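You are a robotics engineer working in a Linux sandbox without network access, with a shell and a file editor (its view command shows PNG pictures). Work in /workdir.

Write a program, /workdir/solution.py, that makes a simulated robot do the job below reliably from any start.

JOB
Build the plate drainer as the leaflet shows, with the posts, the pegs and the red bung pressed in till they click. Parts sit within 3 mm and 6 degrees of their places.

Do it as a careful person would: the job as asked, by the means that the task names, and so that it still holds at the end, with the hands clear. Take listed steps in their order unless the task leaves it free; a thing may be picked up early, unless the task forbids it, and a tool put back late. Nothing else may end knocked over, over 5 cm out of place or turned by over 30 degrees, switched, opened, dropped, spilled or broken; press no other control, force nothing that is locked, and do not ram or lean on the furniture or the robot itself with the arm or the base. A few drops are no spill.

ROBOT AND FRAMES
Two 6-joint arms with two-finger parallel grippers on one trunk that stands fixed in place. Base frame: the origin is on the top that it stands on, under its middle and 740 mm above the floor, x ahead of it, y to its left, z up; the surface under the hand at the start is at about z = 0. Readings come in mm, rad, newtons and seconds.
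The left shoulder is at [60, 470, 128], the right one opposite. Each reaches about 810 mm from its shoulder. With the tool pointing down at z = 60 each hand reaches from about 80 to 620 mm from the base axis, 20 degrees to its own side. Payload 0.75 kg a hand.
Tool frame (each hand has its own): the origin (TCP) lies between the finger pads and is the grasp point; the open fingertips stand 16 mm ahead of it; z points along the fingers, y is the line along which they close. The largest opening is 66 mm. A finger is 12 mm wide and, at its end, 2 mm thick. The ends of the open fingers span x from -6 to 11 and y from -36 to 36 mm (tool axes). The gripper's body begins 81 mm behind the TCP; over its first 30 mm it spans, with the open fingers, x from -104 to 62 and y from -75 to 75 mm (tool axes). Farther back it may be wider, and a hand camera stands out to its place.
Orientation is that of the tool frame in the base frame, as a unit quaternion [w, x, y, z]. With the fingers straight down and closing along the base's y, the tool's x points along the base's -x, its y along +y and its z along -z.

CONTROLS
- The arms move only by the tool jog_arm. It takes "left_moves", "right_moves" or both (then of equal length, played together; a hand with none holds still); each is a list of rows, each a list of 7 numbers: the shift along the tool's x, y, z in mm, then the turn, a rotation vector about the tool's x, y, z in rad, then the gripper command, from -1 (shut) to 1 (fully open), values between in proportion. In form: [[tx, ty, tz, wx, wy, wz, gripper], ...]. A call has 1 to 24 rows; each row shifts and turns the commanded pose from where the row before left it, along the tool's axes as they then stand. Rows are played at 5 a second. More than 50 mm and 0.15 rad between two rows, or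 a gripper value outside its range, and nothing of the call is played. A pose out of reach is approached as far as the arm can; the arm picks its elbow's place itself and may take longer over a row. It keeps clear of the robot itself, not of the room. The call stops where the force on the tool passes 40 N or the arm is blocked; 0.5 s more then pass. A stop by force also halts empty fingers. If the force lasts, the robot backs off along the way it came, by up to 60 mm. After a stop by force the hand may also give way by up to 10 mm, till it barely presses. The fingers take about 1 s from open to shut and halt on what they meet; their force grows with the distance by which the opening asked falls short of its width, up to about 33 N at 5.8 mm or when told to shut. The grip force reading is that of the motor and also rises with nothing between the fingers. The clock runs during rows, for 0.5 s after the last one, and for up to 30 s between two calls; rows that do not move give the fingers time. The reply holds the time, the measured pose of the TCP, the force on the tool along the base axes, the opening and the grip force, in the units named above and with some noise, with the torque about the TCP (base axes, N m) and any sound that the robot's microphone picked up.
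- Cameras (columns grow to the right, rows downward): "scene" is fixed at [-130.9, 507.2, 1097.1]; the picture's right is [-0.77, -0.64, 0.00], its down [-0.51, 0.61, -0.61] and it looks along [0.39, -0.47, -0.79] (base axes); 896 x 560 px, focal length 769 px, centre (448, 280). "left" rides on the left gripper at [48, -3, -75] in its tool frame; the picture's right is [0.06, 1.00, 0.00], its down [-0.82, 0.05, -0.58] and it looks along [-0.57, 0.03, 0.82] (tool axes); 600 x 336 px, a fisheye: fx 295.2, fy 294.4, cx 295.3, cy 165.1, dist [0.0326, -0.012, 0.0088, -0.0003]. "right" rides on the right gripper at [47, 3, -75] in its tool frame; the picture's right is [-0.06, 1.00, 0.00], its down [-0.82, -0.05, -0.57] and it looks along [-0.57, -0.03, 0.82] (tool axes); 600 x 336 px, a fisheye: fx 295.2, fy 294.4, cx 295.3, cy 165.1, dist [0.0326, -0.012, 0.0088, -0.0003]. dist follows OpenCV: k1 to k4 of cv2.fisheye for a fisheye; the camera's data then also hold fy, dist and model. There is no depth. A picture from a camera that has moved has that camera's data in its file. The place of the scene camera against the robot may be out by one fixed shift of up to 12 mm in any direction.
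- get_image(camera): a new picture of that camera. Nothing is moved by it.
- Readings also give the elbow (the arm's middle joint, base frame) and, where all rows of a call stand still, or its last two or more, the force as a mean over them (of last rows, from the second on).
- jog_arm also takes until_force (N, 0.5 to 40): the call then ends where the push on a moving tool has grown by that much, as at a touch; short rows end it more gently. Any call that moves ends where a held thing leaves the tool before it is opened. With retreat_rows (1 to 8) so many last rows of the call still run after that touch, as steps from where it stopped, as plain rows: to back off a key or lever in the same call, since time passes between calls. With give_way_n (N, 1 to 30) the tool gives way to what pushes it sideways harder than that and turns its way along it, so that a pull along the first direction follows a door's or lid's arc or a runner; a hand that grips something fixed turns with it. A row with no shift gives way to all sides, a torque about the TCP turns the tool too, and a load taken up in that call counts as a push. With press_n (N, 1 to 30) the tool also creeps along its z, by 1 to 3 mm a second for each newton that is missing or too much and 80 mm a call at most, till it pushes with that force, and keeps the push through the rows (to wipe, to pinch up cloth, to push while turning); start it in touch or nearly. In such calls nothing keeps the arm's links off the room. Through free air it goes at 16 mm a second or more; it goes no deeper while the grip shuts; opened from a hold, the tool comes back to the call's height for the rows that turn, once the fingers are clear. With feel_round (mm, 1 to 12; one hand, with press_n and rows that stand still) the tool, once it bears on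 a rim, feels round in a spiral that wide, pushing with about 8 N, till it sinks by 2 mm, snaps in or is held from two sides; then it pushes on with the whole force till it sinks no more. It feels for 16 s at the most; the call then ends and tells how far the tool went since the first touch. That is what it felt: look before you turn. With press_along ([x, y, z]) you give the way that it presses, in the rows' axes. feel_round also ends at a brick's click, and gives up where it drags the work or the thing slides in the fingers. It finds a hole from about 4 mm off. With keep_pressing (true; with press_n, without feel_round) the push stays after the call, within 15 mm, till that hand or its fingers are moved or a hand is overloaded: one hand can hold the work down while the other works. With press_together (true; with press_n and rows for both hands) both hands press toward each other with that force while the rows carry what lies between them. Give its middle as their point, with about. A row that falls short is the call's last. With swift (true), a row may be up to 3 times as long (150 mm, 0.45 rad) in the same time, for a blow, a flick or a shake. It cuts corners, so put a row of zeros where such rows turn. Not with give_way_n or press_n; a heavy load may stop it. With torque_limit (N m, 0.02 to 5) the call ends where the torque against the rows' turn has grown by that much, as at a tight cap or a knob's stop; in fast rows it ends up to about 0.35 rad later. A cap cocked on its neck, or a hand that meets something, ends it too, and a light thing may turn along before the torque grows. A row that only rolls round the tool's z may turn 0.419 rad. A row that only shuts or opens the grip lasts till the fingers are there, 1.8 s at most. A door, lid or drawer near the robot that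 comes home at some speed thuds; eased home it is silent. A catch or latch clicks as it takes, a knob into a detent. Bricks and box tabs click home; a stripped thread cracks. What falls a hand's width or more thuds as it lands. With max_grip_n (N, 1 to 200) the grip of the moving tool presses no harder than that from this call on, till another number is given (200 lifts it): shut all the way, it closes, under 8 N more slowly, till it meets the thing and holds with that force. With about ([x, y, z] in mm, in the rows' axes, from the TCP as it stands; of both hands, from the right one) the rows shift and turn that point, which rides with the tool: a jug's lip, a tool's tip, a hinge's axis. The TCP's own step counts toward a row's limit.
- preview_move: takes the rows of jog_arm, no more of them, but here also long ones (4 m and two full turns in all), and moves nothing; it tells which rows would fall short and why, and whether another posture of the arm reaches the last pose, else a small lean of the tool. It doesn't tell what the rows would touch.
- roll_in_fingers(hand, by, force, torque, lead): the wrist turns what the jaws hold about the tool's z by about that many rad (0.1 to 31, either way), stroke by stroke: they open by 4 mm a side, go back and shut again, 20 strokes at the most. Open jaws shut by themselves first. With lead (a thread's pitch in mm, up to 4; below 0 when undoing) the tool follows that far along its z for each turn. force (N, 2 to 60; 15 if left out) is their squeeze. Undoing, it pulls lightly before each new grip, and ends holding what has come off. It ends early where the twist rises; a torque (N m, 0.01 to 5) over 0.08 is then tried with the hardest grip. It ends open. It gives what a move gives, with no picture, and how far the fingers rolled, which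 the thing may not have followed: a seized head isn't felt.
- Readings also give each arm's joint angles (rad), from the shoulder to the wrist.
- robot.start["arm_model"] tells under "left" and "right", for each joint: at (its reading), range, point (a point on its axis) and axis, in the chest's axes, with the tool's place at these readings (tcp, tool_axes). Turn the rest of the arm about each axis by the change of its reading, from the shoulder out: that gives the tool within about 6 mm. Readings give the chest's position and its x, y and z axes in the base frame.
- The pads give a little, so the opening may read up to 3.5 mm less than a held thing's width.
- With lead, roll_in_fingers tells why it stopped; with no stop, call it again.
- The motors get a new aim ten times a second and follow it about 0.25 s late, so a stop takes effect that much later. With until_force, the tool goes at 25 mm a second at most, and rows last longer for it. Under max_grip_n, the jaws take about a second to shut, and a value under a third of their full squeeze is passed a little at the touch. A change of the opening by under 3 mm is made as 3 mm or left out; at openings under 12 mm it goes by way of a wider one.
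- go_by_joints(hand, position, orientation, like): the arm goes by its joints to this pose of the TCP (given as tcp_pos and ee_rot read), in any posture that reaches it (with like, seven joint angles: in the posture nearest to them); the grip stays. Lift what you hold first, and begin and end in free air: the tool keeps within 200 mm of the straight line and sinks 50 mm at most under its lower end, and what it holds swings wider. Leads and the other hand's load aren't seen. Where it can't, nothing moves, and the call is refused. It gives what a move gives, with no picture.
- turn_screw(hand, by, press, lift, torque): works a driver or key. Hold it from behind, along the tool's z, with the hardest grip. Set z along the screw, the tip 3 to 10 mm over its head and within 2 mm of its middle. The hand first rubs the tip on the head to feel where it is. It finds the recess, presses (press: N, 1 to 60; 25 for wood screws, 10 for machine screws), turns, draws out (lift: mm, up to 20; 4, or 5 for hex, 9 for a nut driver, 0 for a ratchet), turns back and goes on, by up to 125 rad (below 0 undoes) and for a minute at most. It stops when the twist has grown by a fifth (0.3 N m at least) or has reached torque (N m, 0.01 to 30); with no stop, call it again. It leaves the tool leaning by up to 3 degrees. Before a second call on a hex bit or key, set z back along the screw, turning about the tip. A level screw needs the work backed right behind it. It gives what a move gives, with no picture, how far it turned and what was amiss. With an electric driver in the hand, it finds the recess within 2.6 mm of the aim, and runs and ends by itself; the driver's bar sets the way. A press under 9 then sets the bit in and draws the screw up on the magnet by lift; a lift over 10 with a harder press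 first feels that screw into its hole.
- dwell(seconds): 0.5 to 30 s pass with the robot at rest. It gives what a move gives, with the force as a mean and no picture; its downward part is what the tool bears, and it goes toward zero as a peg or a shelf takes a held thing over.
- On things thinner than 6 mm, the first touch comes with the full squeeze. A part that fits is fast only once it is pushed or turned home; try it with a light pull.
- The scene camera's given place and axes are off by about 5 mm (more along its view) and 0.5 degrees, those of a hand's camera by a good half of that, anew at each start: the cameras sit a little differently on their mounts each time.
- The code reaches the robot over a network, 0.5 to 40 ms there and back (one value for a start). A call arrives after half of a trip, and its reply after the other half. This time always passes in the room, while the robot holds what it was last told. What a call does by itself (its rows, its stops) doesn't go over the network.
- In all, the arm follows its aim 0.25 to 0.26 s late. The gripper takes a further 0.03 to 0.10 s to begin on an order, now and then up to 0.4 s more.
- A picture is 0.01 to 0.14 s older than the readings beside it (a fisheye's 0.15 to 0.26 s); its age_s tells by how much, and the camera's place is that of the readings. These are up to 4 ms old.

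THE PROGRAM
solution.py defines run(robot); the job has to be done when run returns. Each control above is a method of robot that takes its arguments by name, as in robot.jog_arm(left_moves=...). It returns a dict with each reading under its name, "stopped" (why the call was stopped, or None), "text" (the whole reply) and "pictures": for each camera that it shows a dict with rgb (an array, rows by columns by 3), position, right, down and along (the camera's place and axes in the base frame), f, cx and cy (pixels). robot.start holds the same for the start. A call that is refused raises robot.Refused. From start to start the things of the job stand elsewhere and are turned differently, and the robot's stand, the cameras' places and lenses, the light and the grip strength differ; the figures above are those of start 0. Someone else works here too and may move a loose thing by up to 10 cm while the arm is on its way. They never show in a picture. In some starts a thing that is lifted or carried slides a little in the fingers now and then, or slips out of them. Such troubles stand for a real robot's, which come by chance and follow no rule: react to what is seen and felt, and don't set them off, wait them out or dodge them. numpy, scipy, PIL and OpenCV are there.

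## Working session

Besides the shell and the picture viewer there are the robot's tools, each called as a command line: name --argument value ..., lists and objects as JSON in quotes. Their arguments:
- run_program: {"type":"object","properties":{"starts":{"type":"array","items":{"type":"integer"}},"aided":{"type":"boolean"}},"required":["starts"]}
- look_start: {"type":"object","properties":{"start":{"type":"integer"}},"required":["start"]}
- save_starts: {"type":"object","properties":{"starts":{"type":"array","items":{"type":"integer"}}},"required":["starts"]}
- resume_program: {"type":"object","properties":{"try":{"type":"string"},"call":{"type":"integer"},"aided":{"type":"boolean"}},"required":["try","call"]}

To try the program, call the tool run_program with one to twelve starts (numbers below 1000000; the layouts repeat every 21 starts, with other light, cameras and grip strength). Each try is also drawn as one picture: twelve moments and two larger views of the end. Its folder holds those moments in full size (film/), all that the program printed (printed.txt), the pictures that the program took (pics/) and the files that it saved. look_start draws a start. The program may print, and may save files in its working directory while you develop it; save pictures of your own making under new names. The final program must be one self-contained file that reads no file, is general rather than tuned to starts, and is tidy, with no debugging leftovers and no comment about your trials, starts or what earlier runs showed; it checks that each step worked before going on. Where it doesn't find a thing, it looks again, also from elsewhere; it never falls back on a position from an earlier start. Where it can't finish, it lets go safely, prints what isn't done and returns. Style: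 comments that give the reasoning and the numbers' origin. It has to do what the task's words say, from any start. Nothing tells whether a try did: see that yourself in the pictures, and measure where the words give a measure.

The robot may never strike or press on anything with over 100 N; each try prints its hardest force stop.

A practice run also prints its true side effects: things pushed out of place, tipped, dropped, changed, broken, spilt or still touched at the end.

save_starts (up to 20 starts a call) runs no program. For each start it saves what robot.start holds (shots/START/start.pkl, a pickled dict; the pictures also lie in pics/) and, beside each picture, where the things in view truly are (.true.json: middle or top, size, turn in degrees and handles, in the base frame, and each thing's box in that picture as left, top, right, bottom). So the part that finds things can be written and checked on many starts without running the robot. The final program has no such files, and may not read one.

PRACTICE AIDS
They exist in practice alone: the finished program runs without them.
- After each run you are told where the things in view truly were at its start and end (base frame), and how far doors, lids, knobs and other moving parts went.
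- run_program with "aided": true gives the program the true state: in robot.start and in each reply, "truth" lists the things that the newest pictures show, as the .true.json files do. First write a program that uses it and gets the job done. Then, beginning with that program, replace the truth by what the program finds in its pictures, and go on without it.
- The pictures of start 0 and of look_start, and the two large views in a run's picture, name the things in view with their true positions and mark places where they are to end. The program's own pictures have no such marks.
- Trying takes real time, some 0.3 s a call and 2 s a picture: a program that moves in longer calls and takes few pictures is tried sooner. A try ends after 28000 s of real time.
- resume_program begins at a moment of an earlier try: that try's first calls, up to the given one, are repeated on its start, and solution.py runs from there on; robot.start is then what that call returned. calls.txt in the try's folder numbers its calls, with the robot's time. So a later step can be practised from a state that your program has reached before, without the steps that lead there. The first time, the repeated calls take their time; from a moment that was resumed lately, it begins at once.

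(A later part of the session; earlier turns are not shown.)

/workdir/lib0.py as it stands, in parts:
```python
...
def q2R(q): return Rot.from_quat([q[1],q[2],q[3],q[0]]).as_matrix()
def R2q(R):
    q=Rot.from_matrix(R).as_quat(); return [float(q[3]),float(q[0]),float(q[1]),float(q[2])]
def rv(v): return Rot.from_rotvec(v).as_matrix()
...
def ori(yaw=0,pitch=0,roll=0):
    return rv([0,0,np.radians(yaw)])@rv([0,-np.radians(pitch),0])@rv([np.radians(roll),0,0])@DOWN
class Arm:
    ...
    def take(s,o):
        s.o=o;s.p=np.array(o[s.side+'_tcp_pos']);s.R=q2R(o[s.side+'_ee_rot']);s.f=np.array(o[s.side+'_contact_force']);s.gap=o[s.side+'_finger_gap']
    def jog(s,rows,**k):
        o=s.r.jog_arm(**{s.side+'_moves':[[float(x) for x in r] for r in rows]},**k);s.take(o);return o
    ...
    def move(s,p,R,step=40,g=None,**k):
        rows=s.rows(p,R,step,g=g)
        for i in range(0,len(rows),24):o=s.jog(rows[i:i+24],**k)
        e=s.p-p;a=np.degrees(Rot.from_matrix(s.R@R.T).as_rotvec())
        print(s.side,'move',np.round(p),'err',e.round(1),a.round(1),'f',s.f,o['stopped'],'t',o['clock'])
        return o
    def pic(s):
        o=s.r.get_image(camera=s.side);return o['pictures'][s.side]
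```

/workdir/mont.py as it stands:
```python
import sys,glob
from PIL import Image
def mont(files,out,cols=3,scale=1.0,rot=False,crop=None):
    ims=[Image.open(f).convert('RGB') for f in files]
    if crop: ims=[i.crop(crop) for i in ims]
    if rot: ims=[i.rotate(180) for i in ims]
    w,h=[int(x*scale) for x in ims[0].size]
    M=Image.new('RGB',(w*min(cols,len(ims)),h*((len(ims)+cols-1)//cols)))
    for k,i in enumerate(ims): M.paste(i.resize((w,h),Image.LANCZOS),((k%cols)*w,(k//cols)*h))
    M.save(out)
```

View /workdir/v/a.png

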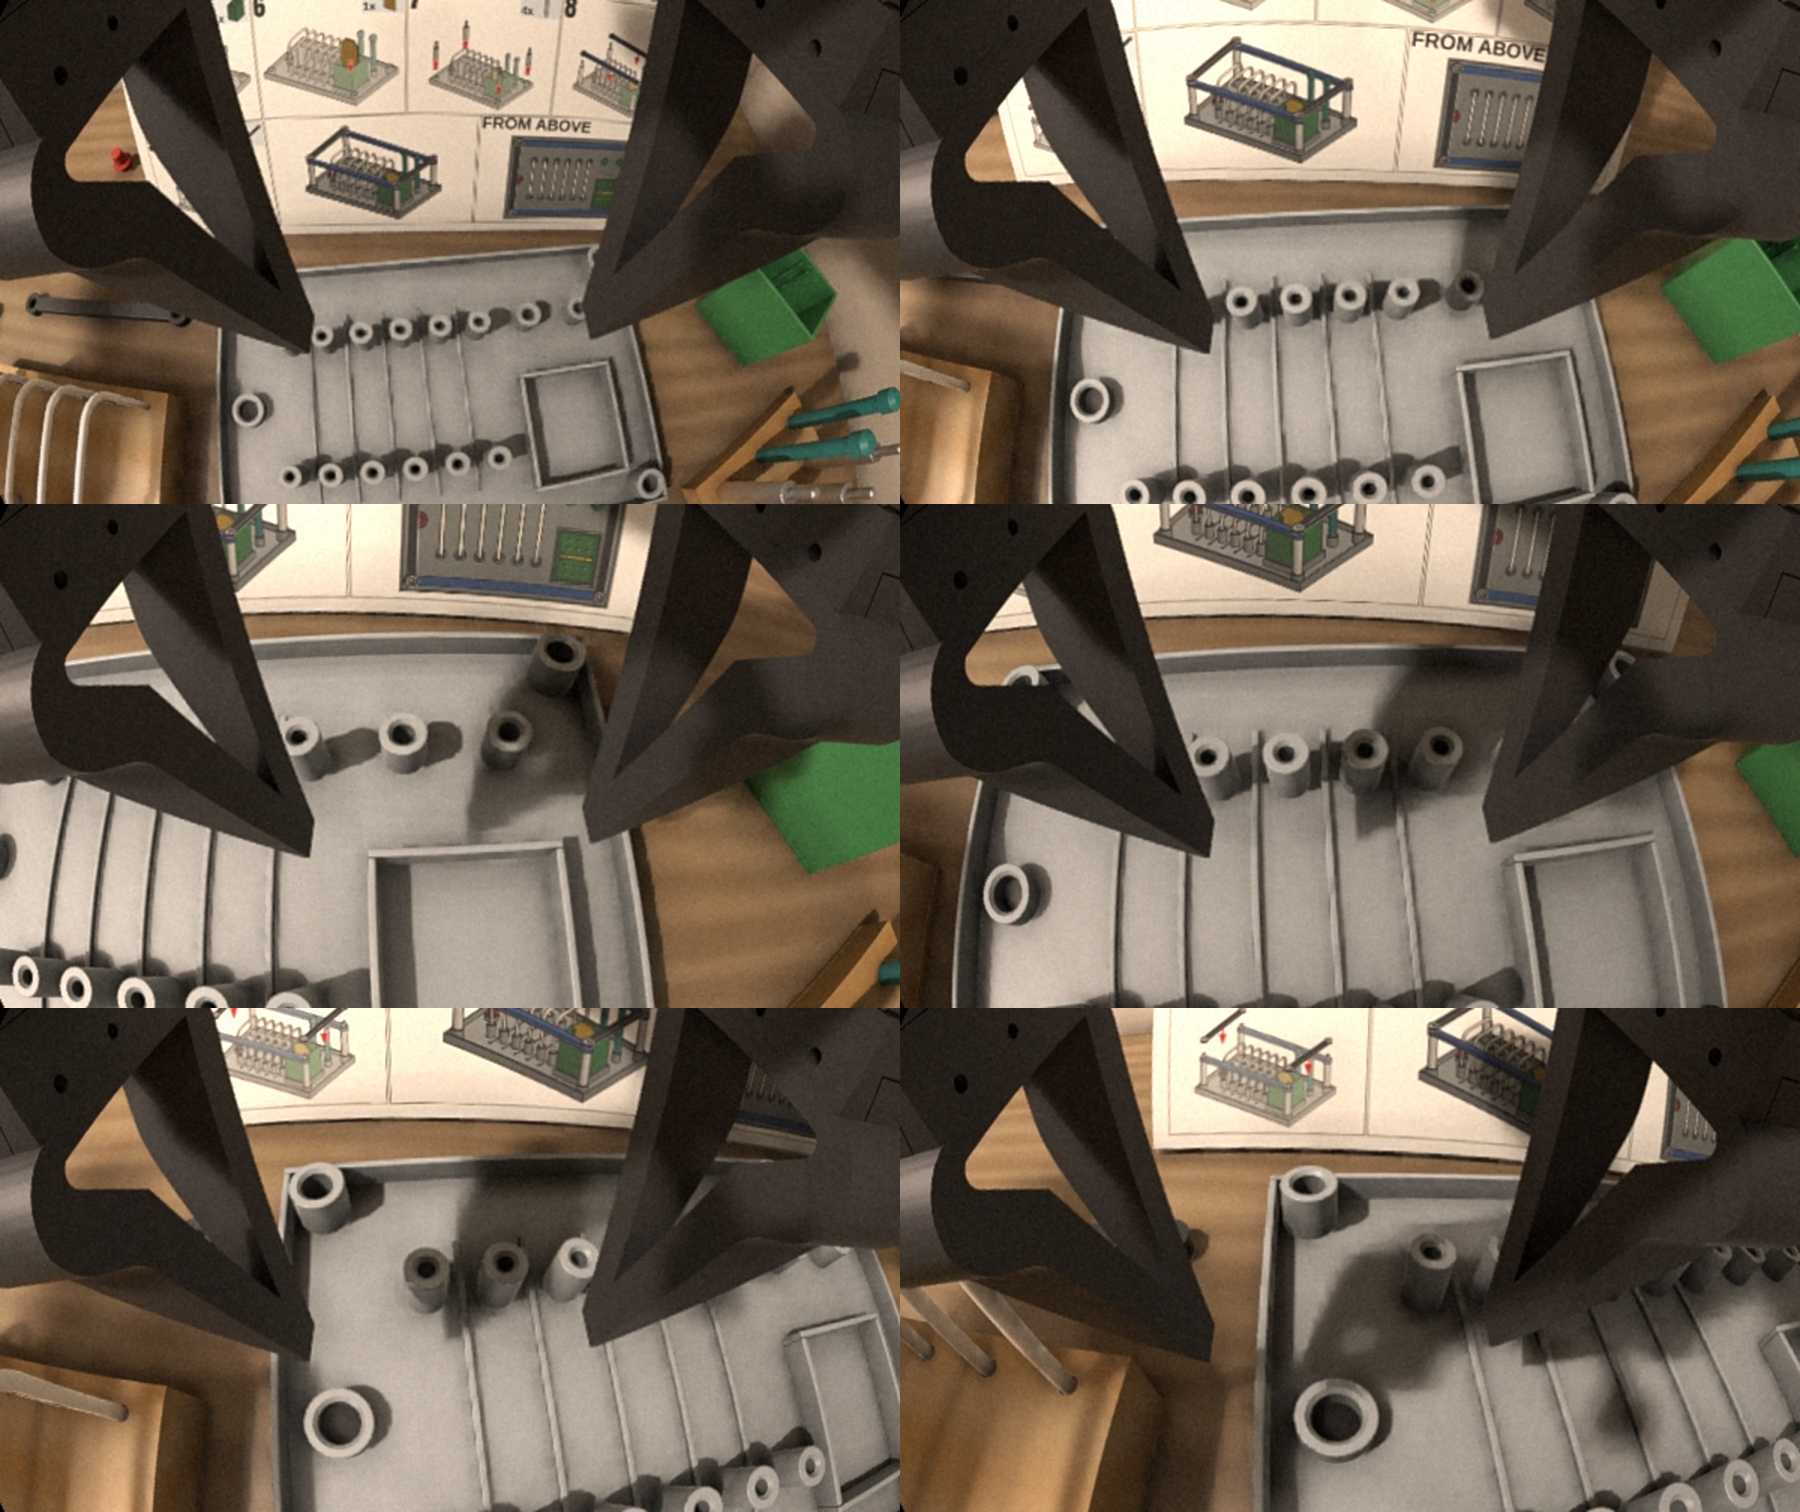

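View /workdir/v/b.png

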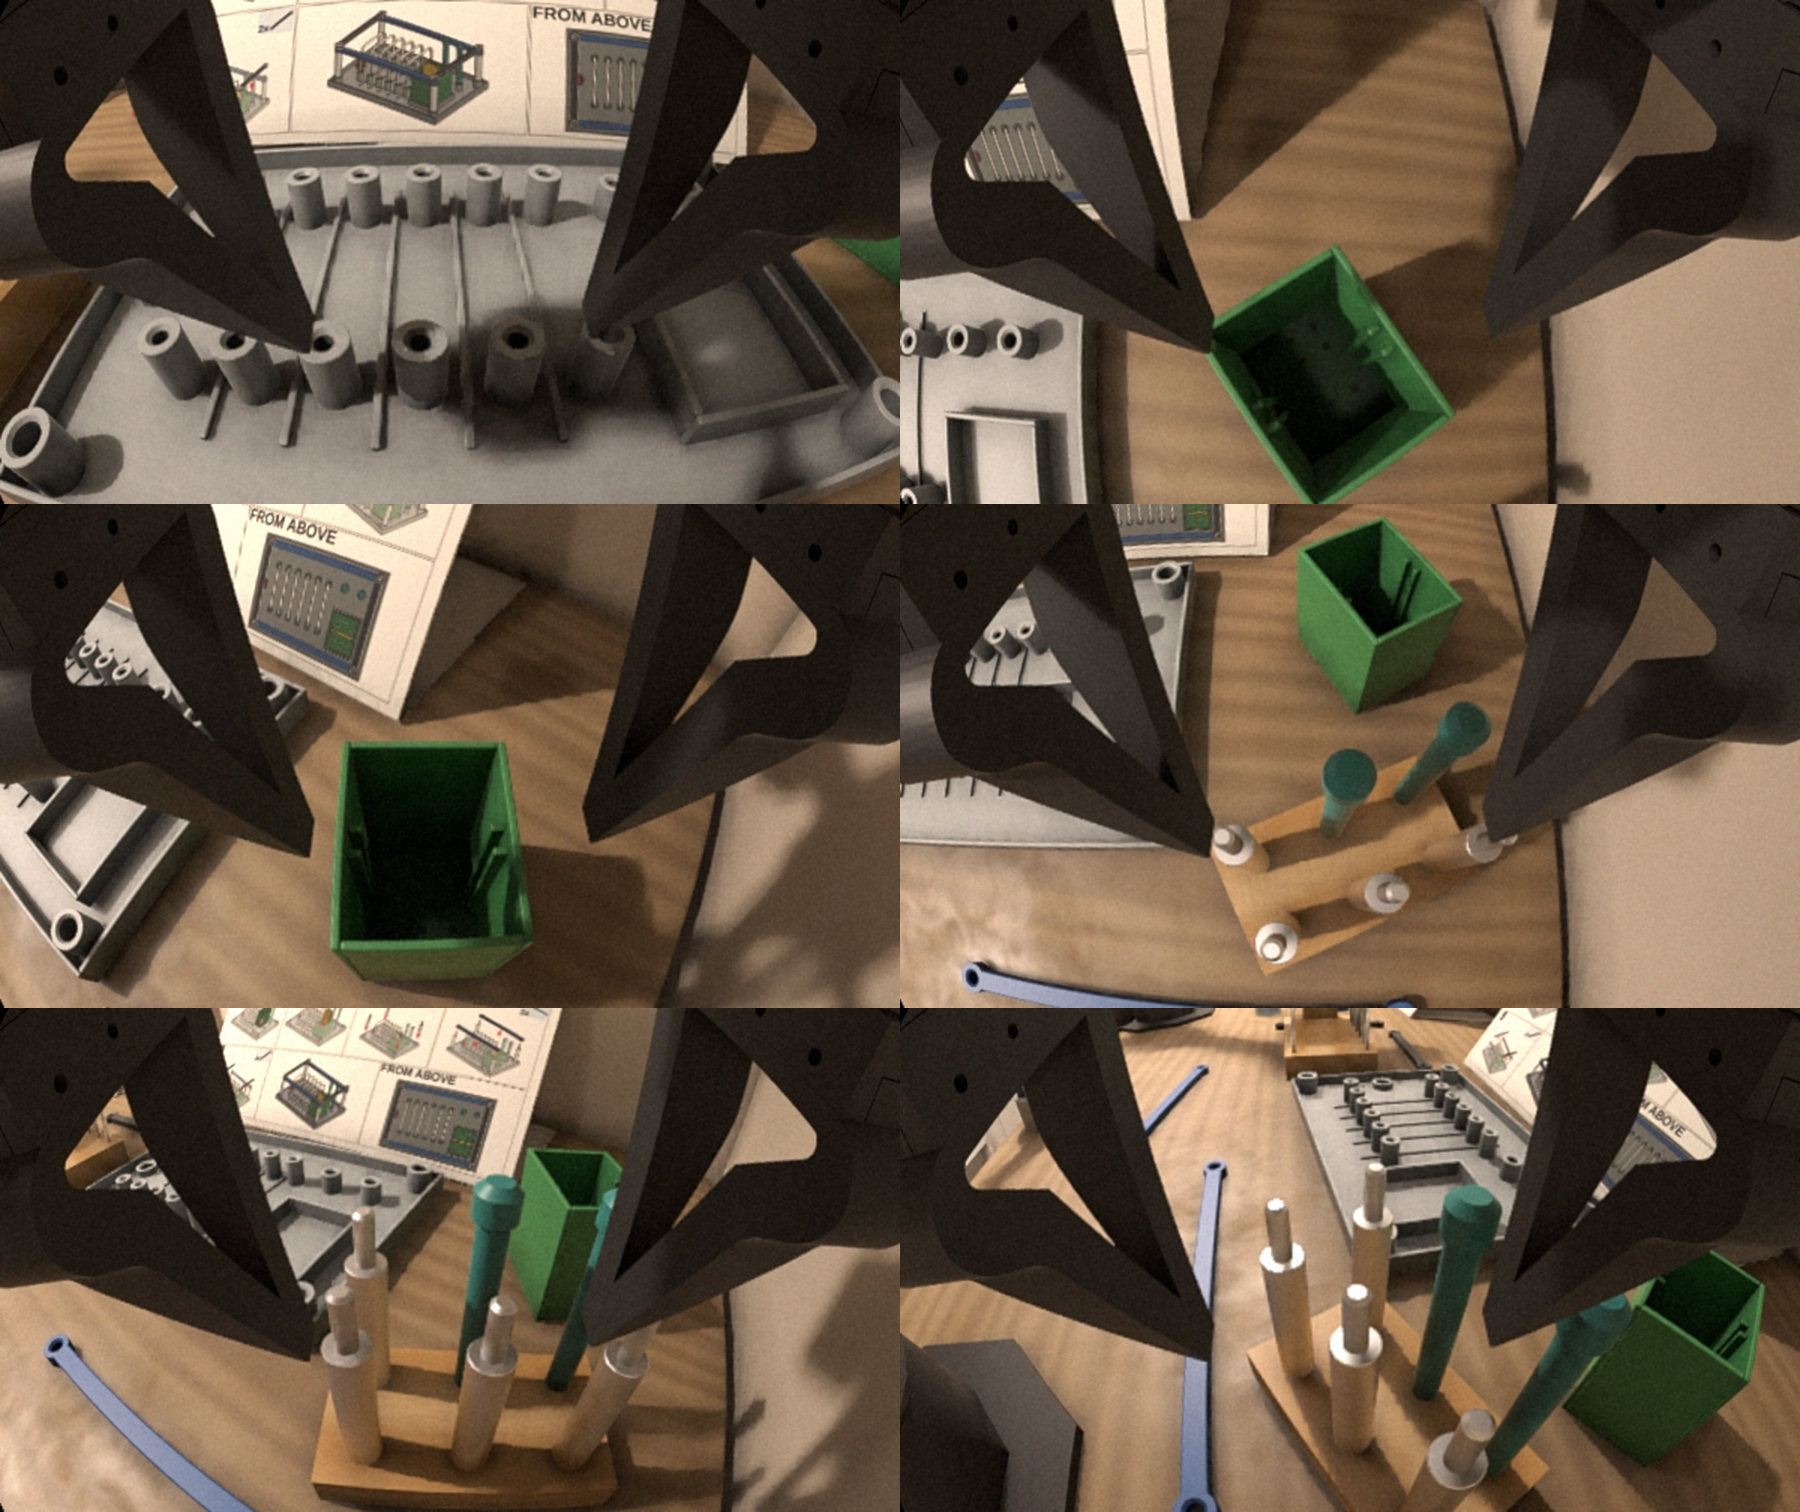

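View /workdir/v/c.png

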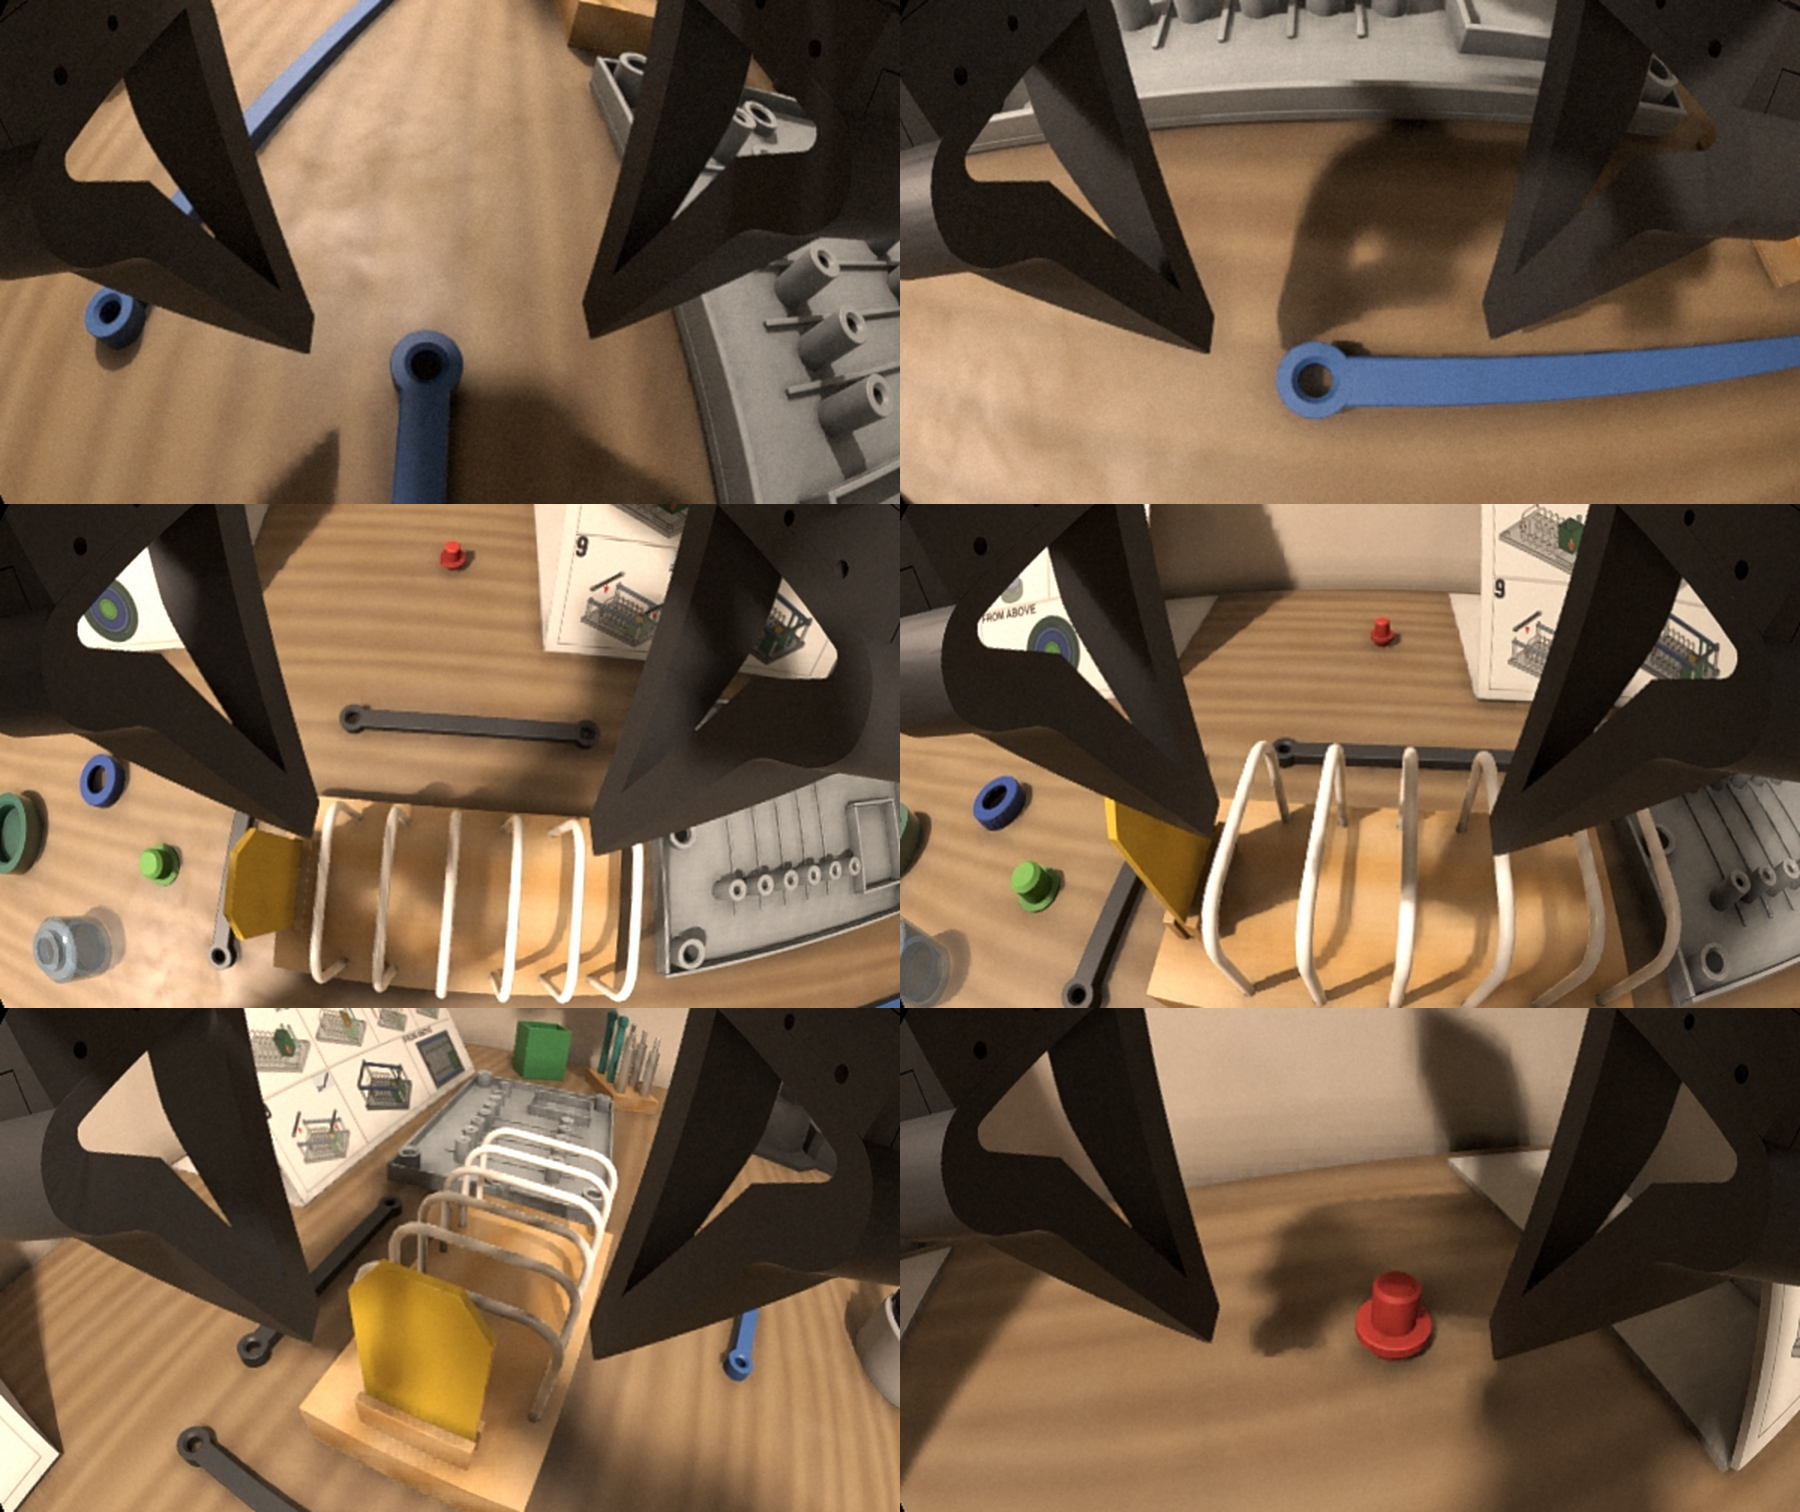

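```bash
cd /workdir; cat > rec.py <<'E'
class Rec:
    """Development wrapper: records every call and reply."""
    def __init__(s,robot):
        import time
        s._r=robot;s.start=robot.start;s.Refused=robot.Refused;s.log=[('start',{},s._strip(robot.start))];s._t=time.time()
    def _strip(s,o):
        o=dict(o);o['pictures']={c:{k:v for k,v in p.items() if k!='rgb'} for c,p in o.get('pictures',{}).items()};return o
    def __getattr__(s,n):
        def f(**k):
            o=getattr(s._r,n)(**k);s.log.append((n,k,s._strip(o)))
            for c,p in o.get('pictures',{}).items():
                import cv2,os
                os.makedirs('im',exist_ok=True);cv2.imwrite(f'im/{len(s.log)-1:04d}_{c}.png',p['rgb'][...,::-1])
            return o
        return f
    def save(s):
        import pickle,time
        pickle.dump(s.log,open('log.pkl','wb'));print('real time',round(time.time()-s._t))
E
cat lib0.py rec.py > solution.py; cat >> solution.py <<'E'
def run(robot):
    robot=Rec(robot)
    try: go(robot)
    finally: robot.save()
def go(robot):
    L=Arm(robot,'left');A=Arm(robot,'right')
    print(robot.preview_move(right_moves=[[0,0,0,0,0,0,1],[-900,0,0,0,0,0,1]])['text'])
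    o=robot.go_by_joints(hand='left',position=[250,300,260],orientation=R2q(ori(-30)));L.take(o);print(o['text'][:200])
    o=robot.go_by_joints(hand='right',position=[380,-200,180],orientation=R2q(ori(0)));A.take(o)
    rng=np.random.default_rng(0)
    n=0
    while n<26:
        R=ori(rng.uniform(-40,110),rng.uniform(-20,35),rng.uniform(-30,30))
        t=np.array([411,-190,16])+rng.uniform(-1,1,3)*[40,80,0]
        d=R@np.array([-0.57+0.82*.3,0,0.82+0.57*.3]);d/=np.linalg.norm(d)
        p=t-d*rng.uniform(170,290)-R@np.array([47.5,0,-75])
        w=p-200*R[:,2]
        if p[2]<110 or p[0]>440 or w[0]>440 or np.linalg.norm(w-[60,-470,128])>570 or (p[1]<-300 and p[2]<170):continue
        A.move(p,R);A.jog([[0,0,0,0,0,0,1]]);A.pic();n+=1
    A.move([390,-190,110],ori(0,-10));A.move([390,-190,110],ori(0,-10))
    for ax,st in((1,3),(2,-3),(5,.015),(3,.015)):
        for sg in (1,-1):
            for k in range(6):
                r=[0]*6+[1];r[ax]=st*sg
                A.jog([r,[0]*6+[1]])
                if k%2==1:A.pic()
    A.move([260,-60,200],ori(0,0))
    for g in (1,0.5,0,-0.5,-1):
        A.jog([[0]*6+[g]]*3);print(g,A.gap);A.pic()
    A.g=0
    A.move([260,-60,200],ori(0,0))
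    L.move([270,200,290],ori(-90,50));L.pic()
    A.move([260,-80,200],ori(90,0));L.pic()
E
```

```text
(no output)
```

run_program --starts '[0]'

```text
start 0: the program ran to its end; ended at 143 s after 171 calls; force stops 0; side effects: none; picture: runs/005_start0/film.png
truly, at the start (base frame, mm): drainer base middle [411.0, -190.0, 16.0], turned -86.0 degrees; plate hoop middle [358.0, 160.0, 52.0], turned -92.0 degrees; plate hoop middle [357.0, 130.0, 52.0], turned -92.0 degrees; plate hoop middle [356.0, 100.0, 52.0], turned -92.0 degrees; plate hoop middle [355.0, 70.0, 52.0], turned -92.0 degrees; plate hoop middle [354.0, 40.0, 52.0], turned -92.0 degrees; plate hoop middle [353.0, 10.0, 52.0], turned -92.0 degrees; spoon caddy middle [456.0, -456.0, 43.0], turned -56.0 degrees; caddy divider middle [359.0, 190.0, 81.0], turned -2.0 degrees; long rail middle [153.0, -71.0, 5.0], turned 76.0 degrees; short rail middle [383.0, 251.0, 5.0], turned -6.0 degrees; long rail middle [226.0, -340.0, 5.0], turned -90.0 degrees; short rail middle [476.0, 90.0, 5.0], turned -91.0 degrees; drain bung middle [625.0, 110.0, 13.0], turned -159.0 degrees; corner post middle [279.0, -411.0, 60.0], turned -65.0 degrees; corner post middle [298.0, -452.0, 60.0], turned -65.0 degrees
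truly, at the end (base frame, mm): drainer base middle [411.0, -190.0, 16.0], turned -86.0 degrees; plate hoop middle [358.0, 160.0, 52.0], turned -92.0 degrees; plate hoop middle [357.0, 130.0, 52.0], turned -92.0 degrees; plate hoop middle [356.0, 100.0, 52.0], turned -92.0 degrees; plate hoop middle [355.0, 70.0, 52.0], turned -92.0 degrees; plate hoop middle [354.0, 40.0, 52.0], turned -92.0 degrees; plate hoop middle [353.0, 10.0, 52.0], turned -92.0 degrees; spoon caddy middle [456.0, -456.0, 43.0], turned -56.0 degrees; caddy divider middle [359.0, 190.0, 81.0], turned -2.0 degrees; long rail middle [153.0, -71.0, 5.0], turned 76.0 degrees; short rail middle [383.0, 251.0, 5.0], turned -6.0 degrees; long rail middle [226.0, -340.0, 5.0], turned -90.0 degrees; short rail middle [476.0, 90.0, 5.0], turned -91.0 degrees; drain bung middle [625.0, 110.0, 13.0], turned -159.0 degrees; corner post middle [279.0, -411.0, 60.0], turned -65.0 degrees; corner post middle [298.0, -452.0, 60.0], turned -65.0 degrees
.5
right move [ 391. -205.  115.] err [ 2.4 -2.6  5.8] [ 0.  -0.8 -0.7] f [-7.6 -3.8 -1.2] None t 23.7
right move [ 326. -193.  185.] err [-0.2  2.3 -6.6] [-0.2  0.7  0.2] f [-0.4 -1.  -4. ] None t 26.0
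right move [ 421. -168.  145.] err [ 0.4 -0.   5.3] [ 0.5 -0.6  0.5] f [-8.5 -7.3 -2.2] None t 28.8
right move [ 327. -191.  120.] err [ 1.3  1.3 -2.6] [-0.4  0.4 -0.1] f [ 6.3  5.4 -0.1] None t 31.6
right move [ 418. -325.  173.] err [-3.7  0.3  0.9] [ 1.  -0.2 -1. ] f [-6.5 -0.3 -1.3] None t 33.9
right move [ 423. -284.  193.] err [ 2.1 -0.  -4.1] [-0.2  0.8  0.1] f [9.5 4.5 3.3] None t 37.3
right move [ 309. -217.  149.] err [0.7 0.5 1.7] [ 0.2 -0.8  0.4] f [4.6 4.5 0.1] None t 41.4
right move [ 304. -228.  137.] err [-1.1  0.4 -1. ] [-0.4  0.3 -0.5] f [3.9 5.7 0.3] None t 43.4
right move [ 379. -264.  176.] err [-3.6 -1.3  1.1] [ 0.5 -0.2  0.1] f [-5.9 -4.1 -3.2] None t 45.7
right move [ 384. -236.  170.] err [-0.  -0.7 -0.5] [-0.3 -0.   0.3] f [-7.  -3.5 -1.6] None t 49.7
right move [ 353. -253.  180.] err [ 3.   1.9 -3.9] [-0.3  0.4  0.2] f [8.1 3.4 1.4] None t 52.6
right move [ 311. -162.  136.] err [0.5 0.7 6.8] [ 1.1 -0.5 -0.1] f [0.2 0.5 2.8] None t 55.2
right move [ 386. -206.  119.] err [-3.4 -2.  -2.7] [-0.4 -0.1 -0.3] f [-7.7 -4.3  0.2] None t 58.1
right move [ 375. -134.  118.] err [ 0.3 -0.3 -1.1] [0.1 0.3 0.4] f [-7.4 -7.8 -2.4] None t 60.7
right move [ 394. -205.  112.] err [ 1.4  0.7 -4. ] [-0.6  0.3  0. ] f [ 8.9  3.4 -1.5] None t 63.4
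right move [ 337. -288.  133.] err [1.3 0.3 1.5] [ 0.6 -0.2 -0.5] f [ 6.6  4.4 -0.3] None t 66.1
right move [ 348. -124.  178.] err [-2.6 -2.  -0.4] [-0.5 -0.5  0.3] f [-3.6 -8.8 -2.9] None t 69.0
right move [ 362. -191.  161.] err [ 0.8  2.8 -3.4] [-0.2  0.3 -0.2] f [6.5 5.5 1.9] None t 72.5
right move [333. -77. 138.] err [ 0.7 -3.4  4.7] [ 0.1 -0.5  0.5] f [ -4.6 -11.   -2.5] None t 77.3
right move [ 390 -190  110] err [ 2.   0.8 -4.3] [-0.2 -0.1 -0.8] f [ 7.7  5.3 -1.2] None t 79.6
right move [ 390 -190  110] err [-2.   0.1 -3.8] [-0.3  1.1  0. ] f [ 4.3  4.  -2.5] None t 80.4
right move [260 -60 200] err [-4.3 -2.9  5.4] [ 0.6 -1.3  0.3] f [-4.4 -8.4 -2.9] None t 129.2
1 66.0
0.5 50.1
0 33.0
-0.5 17.0
-1 0.0
right move [260 -60 200] err [-0.5  0.2  0.2] [-0.1 -0.3  0.1] f [-5.9 -9.  -4. ] None t 137.2
left move [270 200 290] err [-1.4  2.5  2.5] [-0.2 -0.5 -0. ] f [-1.3 -0.9  2. ] None t 139.8
right move [260 -80 200] err [ 2.2  2.7 -7.3] [-0.4  0.6 -0.2] f [ 5.3 11.4  2.4] None t 142.9
real time 268
```

```bash
cd /workdir; head -22 runs/005_start0/printed.txt | cut -c1-250
```

```text
right hand would fall short: row 2 (row 2: joint 5 at its end (1 is at the shoulder); short by 750.0 mm and 0.0 rad; no clear posture reaches the last pose from here)
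clock: 1.7
left_tcp_pos: [250.9, 298.2, 256.2]
left_ee_rot: [-0.008, 0.257, 0.966, 0.005]
left_contact_force: [4.4, -5.2, 4.3]
left_ft_torque: [0.21, 0.14, 0.03]
left_finger_gap: 66.0
left_grasp_force
right move [ 304. -112.  156.] err [-0.9 -1.8 -5.7] [-0.6  0.5 -0. ] f [-3.4 -8.5 -2. ] None t 5.1
right move [ 319. -202.  191.] err [ 0.7  3.4 -3.3] [-0.6  0.3  0.6] f [4.4 5.9 2.6] None t 8.7
right move [ 421. -265.  126.] err [-3.3 -1.8  2.6] [ 0.7 -0.4 -0.2] f [-7.1 -2.  -1.3] None t 11.2
right move [ 430. -231.  112.] err [ 1.8 -0.9 -0. ] [-0.2  0.2 -0.6] f [-8.  -5.6 -1.9] None t 14.1
right move [ 398. -134.  113.] err [ 1.3 -2.2 -0.9] [-0.5 -0.3  0.6] f [-8.3 -7.1 -2.5] None t 16.0
right move [ 378. -270.  136.] err [-0.7  2.2 -1.6] [ 0.   0.6 -0.3] f [5.9 4.2 1.6] None t 18.4
right move [ 366. -330.  178.] err [-1.7  0.5 -4.5] [ 0.3 -0.   0.2] f [ 0.8  0.6 -4.9] None t 20.5
right move [ 391. -205.  115.] err [ 2.4 -2.6  5.8] [ 0.  -0.8 -0.7] f [-7.6 -3.8 -1.2] None t 23.7
right move [ 326. -193.  185.] err [-0.2  2.3 -6.6] [-0.2  0.7  0.2] f [-0.4 -1.  -4. ] None t 26.0
right move [ 421. -168.  145.] err [ 0.4 -0.   5.3] [ 0.5 -0.6  0.5] f [-8.5 -7.3 -2.2] None t 28.8
right move [ 327. -191.  120.] err [ 1.3  1.3 -2.6] [-0.4  0.4 -0.1] f [ 6.3  5.4 -0.1] None t 31.6
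right move [ 418. -325.  173.] err [-3.7  0.3  0.9] [ 1.  -0.2 -1. ] f [-6.5 -0.3 -1.3] None t 33.9
right move [ 423. -284.  193.] err [ 2.1 -0.  -4.1] [-0.2  0.8  0.1] f [9.5 4.5 3.3] None t 37.3
right move [ 309. -217.  149.] err [0.7 0.5 1.7] [ 0.2 -0.8  0.4] f [4.6 4.5 0.1] None t 41.4
```

```bash
cd /workdir; cat > kin0.py <<'E'
import numpy as np,pickle
from lib0 import *
J6=[0,1,3,4,5,6]
class Kin:
    def __init__(s,start,side):
        m=start['arm_model'][side];s.at=np.array(m['at'])[J6];s.ax=np.array(m['axis'])[J6];s.ax/=np.linalg.norm(s.ax,axis=1)[:,None]
        s.pt=np.array(m['point'])[J6]+[0,0,128];s.tcp=np.array(m['tcp'])+[0,0,128];s.R0=Rot.from_matrix(np.array(m['tool_axes']).T).as_matrix()
    def fk(s,q):
        R=np.eye(3);t=np.zeros(3);ax=[];pt=[]
        for i in range(6):
            ax.append(R@s.ax[i]);pt.append(R@s.pt[i]+t)
            Ri=rv(s.ax[i]*(q[i]-s.at[i]));t=t+R@(s.pt[i]-Ri@s.pt[i]);R=R@Ri
        p=R@s.tcp+t;ax=np.array(ax);pt=np.array(pt)
        s.pts=pt;s.axs=ax
        return p,R@s.R0,np.vstack([np.cross(ax,p-pt).T,ax.T])
    def ik(s,p,R,q):
        q=np.array(q,float)
        for _ in range(20):
            p0,R0,J=s.fk(q);e=np.r_[p-p0,Rot.from_matrix(R@R0.T).as_rotvec()];d=np.linalg.solve(J,e);q+=d
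            if abs(d).max()<1e-6:break
        return q
E
cat > an1.py <<'E'
from kin0 import *
np.set_printoptions(suppress=True,linewidth=200,precision=1)
log=pickle.load(open('runs/005_start0/log.pkl','rb'));K=Kin(log[0][2],'right')
pc=None;qp=None
for i,(n,k,o) in enumerate(log):
    if n=='go_by_joints' and k['hand']=='right':pc=np.array(k['position'],float);Rc=q2R(k['orientation'])
    elif n=='jog_arm' and 'right_moves' in k:
        for r in k['right_moves']:pc=pc+Rc@r[:3];Rc=Rc@rv(r[3:6])
    else:continue
    q=np.array(o['right_joint angles'])[J6];p,R,J=K.fk(q)
    pm=np.array(o['right_tcp_pos']);Rm=q2R(o['right_ee_rot']);qm=K.ik(pm,Rm,q);qc=K.ik(pc,Rc,q)
    Jm=J.copy();Jm[:3]/=1000
    tau=Jm.T@np.r_[o['right_contact_force'],o['right_ft_torque']]
    if i<22 or 82<i<125:print(i,'fkerr',p-pm,'moved',(qm-qp)*1000 if qp is not None else 0,'qc-qm',(qc-qm)*1000,'tau',(tau*10).round(0))
    qp=qm
E
python3 an1.py
```

```text
3 fkerr [ 0.1  0.2 -0.1] moved 0 qc-qm [ 1.  -0.5 -3.  -2.4 -2.4 -2.8] tau [  4. -11. -10.   2.  -1.   0.]
4 fkerr [0.2 0.1 0.5] moved [ 473.6  166.2  -71.3 -450.2  103.  -481.2] qc-qm [  2.5  -6.4 -11.3  -9.4   0.9  -0.5] tau [-8.  4. 24.  4. 14.  0.]
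5 fkerr [0.1 0.1 0.3] moved [-0.2 -1.   0.9 -1.8 -1.4 -0.7] qc-qm [  2.7  -5.4 -12.2  -7.6   2.4   0.2] tau [-6.  2. 17.  2. 10.  0.]
7 fkerr [-0.1 -0.1  0.3] moved [-238.4 -455.1  440.6  190.9 -398.4 1125. ] qc-qm [ -1.4 -23.9   1.7  -3.9  -4.7   8.2] tau [  3.  -3. -24.  -2. -13.  -0.]
8 fkerr [0.1 0.  0.4] moved [ 0.3 -0.6  1.  -0.1 -0.3  0.4] qc-qm [ -1.7 -23.3   0.7  -3.8  -4.4   7.8] tau [  5.  -0. -25.  -2. -15.  -0.]
10 fkerr [0.1 0.  0.6] moved [ -599.2   170.4    28.2   710.1  -160.1 -1353.7] qc-qm [ -3.6  -1.3 -18.4   4.    6.1   0.8] tau [ 6.  3. 24. -3. 13. -0.]
11 fkerr [-0.1 -0.1 -0.3] moved [-0.7 -0.3  0.7  5.3 -0.3 -3.5] qc-qm [ -2.9  -1.  -19.   -1.2   6.5   4.3] tau [ 6.  5. 24. -3. 11.  0.]
13 fkerr [-0.2 -0.5  0.1] moved [ 287.5  240.6 -342.9 -579.5  279.9 -182.2] qc-qm [ -1.   -6.7 -12.5  -1.3   1.4  -8.2] tau [-2.  8. 31.  2. 17.  0.]
14 fkerr [ 0.4 -0.5  0.6] moved [-0.1  0.1 -0.5 -0.1  0.2 -2.8] qc-qm [ -0.9  -6.8 -12.1  -1.2   1.2  -5.5] tau [-0.  8. 23.  2. 13.  0.]
16 fkerr [ 0.4 -0.2  0.4] moved [  88.1  173.4 -273.2  285.1  181.1   58.8] qc-qm [  0.7  -7.6 -13.9   7.1   2.4   5. ] tau [ 4. 11. 32. -2. 19. -0.]
17 fkerr [ 0.2 -0.4  0.1] moved [ 0.   0.8 -1.2  1.9 -0.2 -0.2] qc-qm [  0.7  -8.4 -12.8   5.2   2.6   5.2] tau [ 5.  4. 27. -1. 19. -0.]
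19 fkerr [ 0.2 -0.1 -0.2] moved [-240.1 -673.   934.4  143.7 -831.7 -518.5] qc-qm [ -2.8 -17.6   1.3  11.4  -7.5 -11.2] tau [  2.  -5. -26.   2. -12.  -1.]
20 fkerr [0.2 0.3 0.5] moved [ 0.5 -0.4  2.2 -1.4 -0.2  4. ] qc-qm [ -3.3 -17.2  -0.9  12.8  -7.3 -15.2] tau [  4.   5. -20.   2. -10.  -1.]
83 fkerr [ 0.4 -0.3 -0.2] moved [  0.1   1.9  -1.9   9.   20.9 -14.5] qc-qm [  2.6 -32.4  -1.4   2.8  -1.6  -4.9] tau [  0.   7. -12.   0. -15.   1.]
84 fkerr [-0.3 -0.1 -0.4] moved [ 3.8  0.3 -3.3 -0.2  5.6  0.3] qc-qm [  4.  -26.6  -7.8   3.6  -4.1   0.3] tau [-1. 16. 15. -2.  1. -0.]
85 fkerr [-0.   0.1  0.3] moved [ 6.5 -2.5 -6.7  0.9 -1.7  6.8] qc-qm [  2.7 -17.9 -11.    3.4   0.6  -1. ] tau [-3. 11. 18. -3.  7. -0.]
87 fkerr [ 0.5 -0.2  0.4] moved [  2.8  -0.4 -11.8   1.5   3.5   3.4] qc-qm [  5.1 -11.2  -9.2   2.5   0.3   1. ] tau [-0.  3. 21. -2. 13.  0.]
88 fkerr [-0.2  0.3  0.2] moved [  6.    3.1 -10.7  -0.4   5.3   6.8] qc-qm [ 4.2 -8.  -8.6  3.5 -1.7 -0.4] tau [-2.  8. 29. -4. 16. -0.]
90 fkerr [ 0.1 -0.4 -0. ] moved [ 6.3  5.7 -6.   0.9 -0.4  6.2] qc-qm [  2.9  -7.4 -13.    3.2   2.   -1.2] tau [-1.  5. 27. -3. 17. -0.]
91 fkerr [-0.2 -0.1 -0.5] moved [  5.6   6.8 -13.3   0.7   5.8   6.2] qc-qm [  2.3  -7.7 -10.2   3.1  -0.4  -2. ] tau [ 3.  7. 31. -2. 19. -0.]
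93 fkerr [0.1 0.2 0.1] moved [ 0.   0.6 -0.6  0.  -0.   0. ] qc-qm [ -2.8 -14.7   0.9   2.5  -3.8  -7.4] tau [ 7. -5. -1.  3.  1. -0.]
94 fkerr [-0.3 -0.2  0. ] moved [-4.8  0.4  5.9  0.1 -1.3 -7.3] qc-qm [ -3.  -21.6   5.2   1.8  -5.8  -5.5] tau [  1.  -9. -20.   1.  -9.   0.]
96 fkerr [ 0.3 -0.   0.2] moved [-5.5 -0.5 16.7 -0.  -8.2 -6.9] qc-qm [ -2.6 -27.4  -1.3   1.3  -0.9  -4. ] tau [ -5.  -6. -32.  -0. -20.   0.]
97 fkerr [ 0.4 -0.3  0.6] moved [-6.3  0.3  6.9 -0.1 -2.1 -6.9] qc-qm [ -1.4 -33.9   1.8   0.7  -1.9  -2.6] tau [ -1.  -1. -28.   1. -20.  -0.]
99 fkerr [-0.1 -0.2  0.2] moved [-4.2 -5.   7.2  0.6 -0.1 -4.4] qc-qm [ -2.4 -35.1   4.5  -0.4  -4.9  -3.7] tau [ -5.  -1. -33.   0. -23.   0.]
100 fkerr [0.  0.1 0.4] moved [-5.6 -8.  11.4  0.6 -3.8 -8.2] qc-qm [ -2.  -33.2   2.8  -1.6  -4.1  -1. ] tau [ -1.   2. -32.   3. -24.   0.]
102 fkerr [ 0.4 -0.3 -0.4] moved [-0.7 -2.   0.4 -0.1  1.6 -0.5] qc-qm [ -2.  -32.3  -6.1  -1.7   3.8  -0.1] tau [ -1.  12. -13.   1. -18.   0.]
103 fkerr [ 0.2 -0.2 -0.2] moved [ 0.5 -3.3 -1.4 -2.   8.6  1.6] qc-qm [ -3.3 -30.  -13.2   0.1   4.8  -1.4] tau [ 4. 16.  7.  2. -5.  0.]
105 fkerr [ 0.1  0.  -0.2] moved [-2.2  0.3 -5.3 -0.7  7.9  0.6] qc-qm [ -1.8 -31.1 -16.6   0.6   6.5  -1.6] tau [-2. 20.  8. -1. -7.  0.]
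106 fkerr [0.5 0.3 0.7] moved [-0.6 -3.7 -6.2  1.2  8.8 -1.7] qc-qm [ -1.9 -28.2 -19.3  -0.8   7.4   0.5] tau [-1. 22.  9. -1. -7.  0.]
108 fkerr [0.1 0.  0. ] moved [  0.5   0.1 -11.7  -1.2   9.9   2. ] qc-qm [ -3.2 -29.  -16.6   0.2   7.2  -1. ] tau [ 1. 20.  7.  0. -7.  0.]
109 fkerr [ 0.1  0.1 -0.4] moved [ -0.5  -0.7 -10.3   0.9  12.7  -1.3] qc-qm [ -3.4 -28.9 -15.4  -0.8   4.2   0.6] tau [-4. 21. 11. -2. -5.  0.]
111 fkerr [0.  0.  0.1] moved [ 0.4 -1.1  0.2 -0.7 -3.5  0.3] qc-qm [ -3.  -27.2  -6.5   0.1  -2.   -0.1] tau [ -0.   5. -19.   2. -16.   0.]
112 fkerr [0.1 0.3 0. ] moved [ -0.9  -1.1   4.7   1.3 -12.    0.1] qc-qm [ -1.4 -25.4  -2.2  -1.1   0.3  -0.5] tau [ -0.  -5. -29.   2. -18.   0.]
114 fkerr [0.2 0.2 0.2] moved [ 0.1  0.6  8.6  0.3 -9.3  1. ] qc-qm [ -0.8 -25.2  -2.   -1.1  -0.1  -1.9] tau [ -1.  -2. -27.   2. -18.  -0.]
115 fkerr [-0.1  0.3  0. ] moved [-0.7 -0.6  9.2 -0.  -8.4 -1.7] qc-qm [  0.7 -23.8  -2.4  -0.9  -1.3  -0.6] tau [ -6.  -2. -30.  -1. -20.  -0.]
117 fkerr [0.  0.2 0.3] moved [ 1.6  0.7  8.3 -2.6 -9.6  1. ] qc-qm [ -0.2 -23.5  -2.1   1.8  -1.2  -2. ] tau [ -4.  -1. -27.   0. -18.   0.]
118 fkerr [ 0.  -0.  -0.2] moved [ 0.3  0.1  7.5  0.3 -7.6  1.4] qc-qm [  0.3 -22.5  -1.1   1.8  -3.1  -3.7] tau [  2.  -4. -25.   3. -15.  -0.]
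120 fkerr [ 0.1 -0.  -0.2] moved [-0.7 -1.2  2.   1.8 -2.   2.8] qc-qm [  1.  -21.3  -3.1  -0.1  -1.1   8.5] tau [ -2.  -5. -22.  -1. -13.  -0.]
121 fkerr [ 0.3  0.1 -0.2] moved [ 0.4  0.5 -0.7 -2.8 -0.2 21. ] qc-qm [  0.6 -21.8  -2.3   2.8  -0.9   2.5] tau [ -4.  -6. -21.   1. -11.  -0.]
123 fkerr [ 0.1  0.1 -0.2] moved [-0.4 -1.   1.3  2.4 -2.1 11.1] qc-qm [  1.  -20.7  -3.6   0.4   1.2   6.4] tau [  0.  -4. -23.   1. -14.  -0.]
124 fkerr [ 0.2  0.3 -0.2] moved [ 0.2 -0.   0.1  1.  -0.6 12.1] qc-qm [  0.8 -20.7  -3.7  -0.7   1.8   9.3] tau [  0.  -2. -20.   1. -13.   0.]
```

```bash
cd /workdir; python3 -c "
from mont import *
f=sorted(glob.glob('runs/005_start0/im/*.png'));print(f[-7:])
mont([f[i] for i in (-7,-5,-3,-4,-2,-1)],'v/a.png',rot=False,cols=2,scale=1.5)
from PIL import ImageEnhance
i=Image.open('v/a.png').point(lambda v:255*(v/255)**0.6);i.save('v/a.png')"
```

```text
['runs/005_start0/im/0158_right.png', 'runs/005_start0/im/0160_right.png', 'runs/005_start0/im/0162_right.png', 'runs/005_start0/im/0164_right.png', 'runs/005_start0/im/0166_right.png', 'runs/005_start0/im/0169_left.png', 'runs/005_start0/im/0171_left.png']
```

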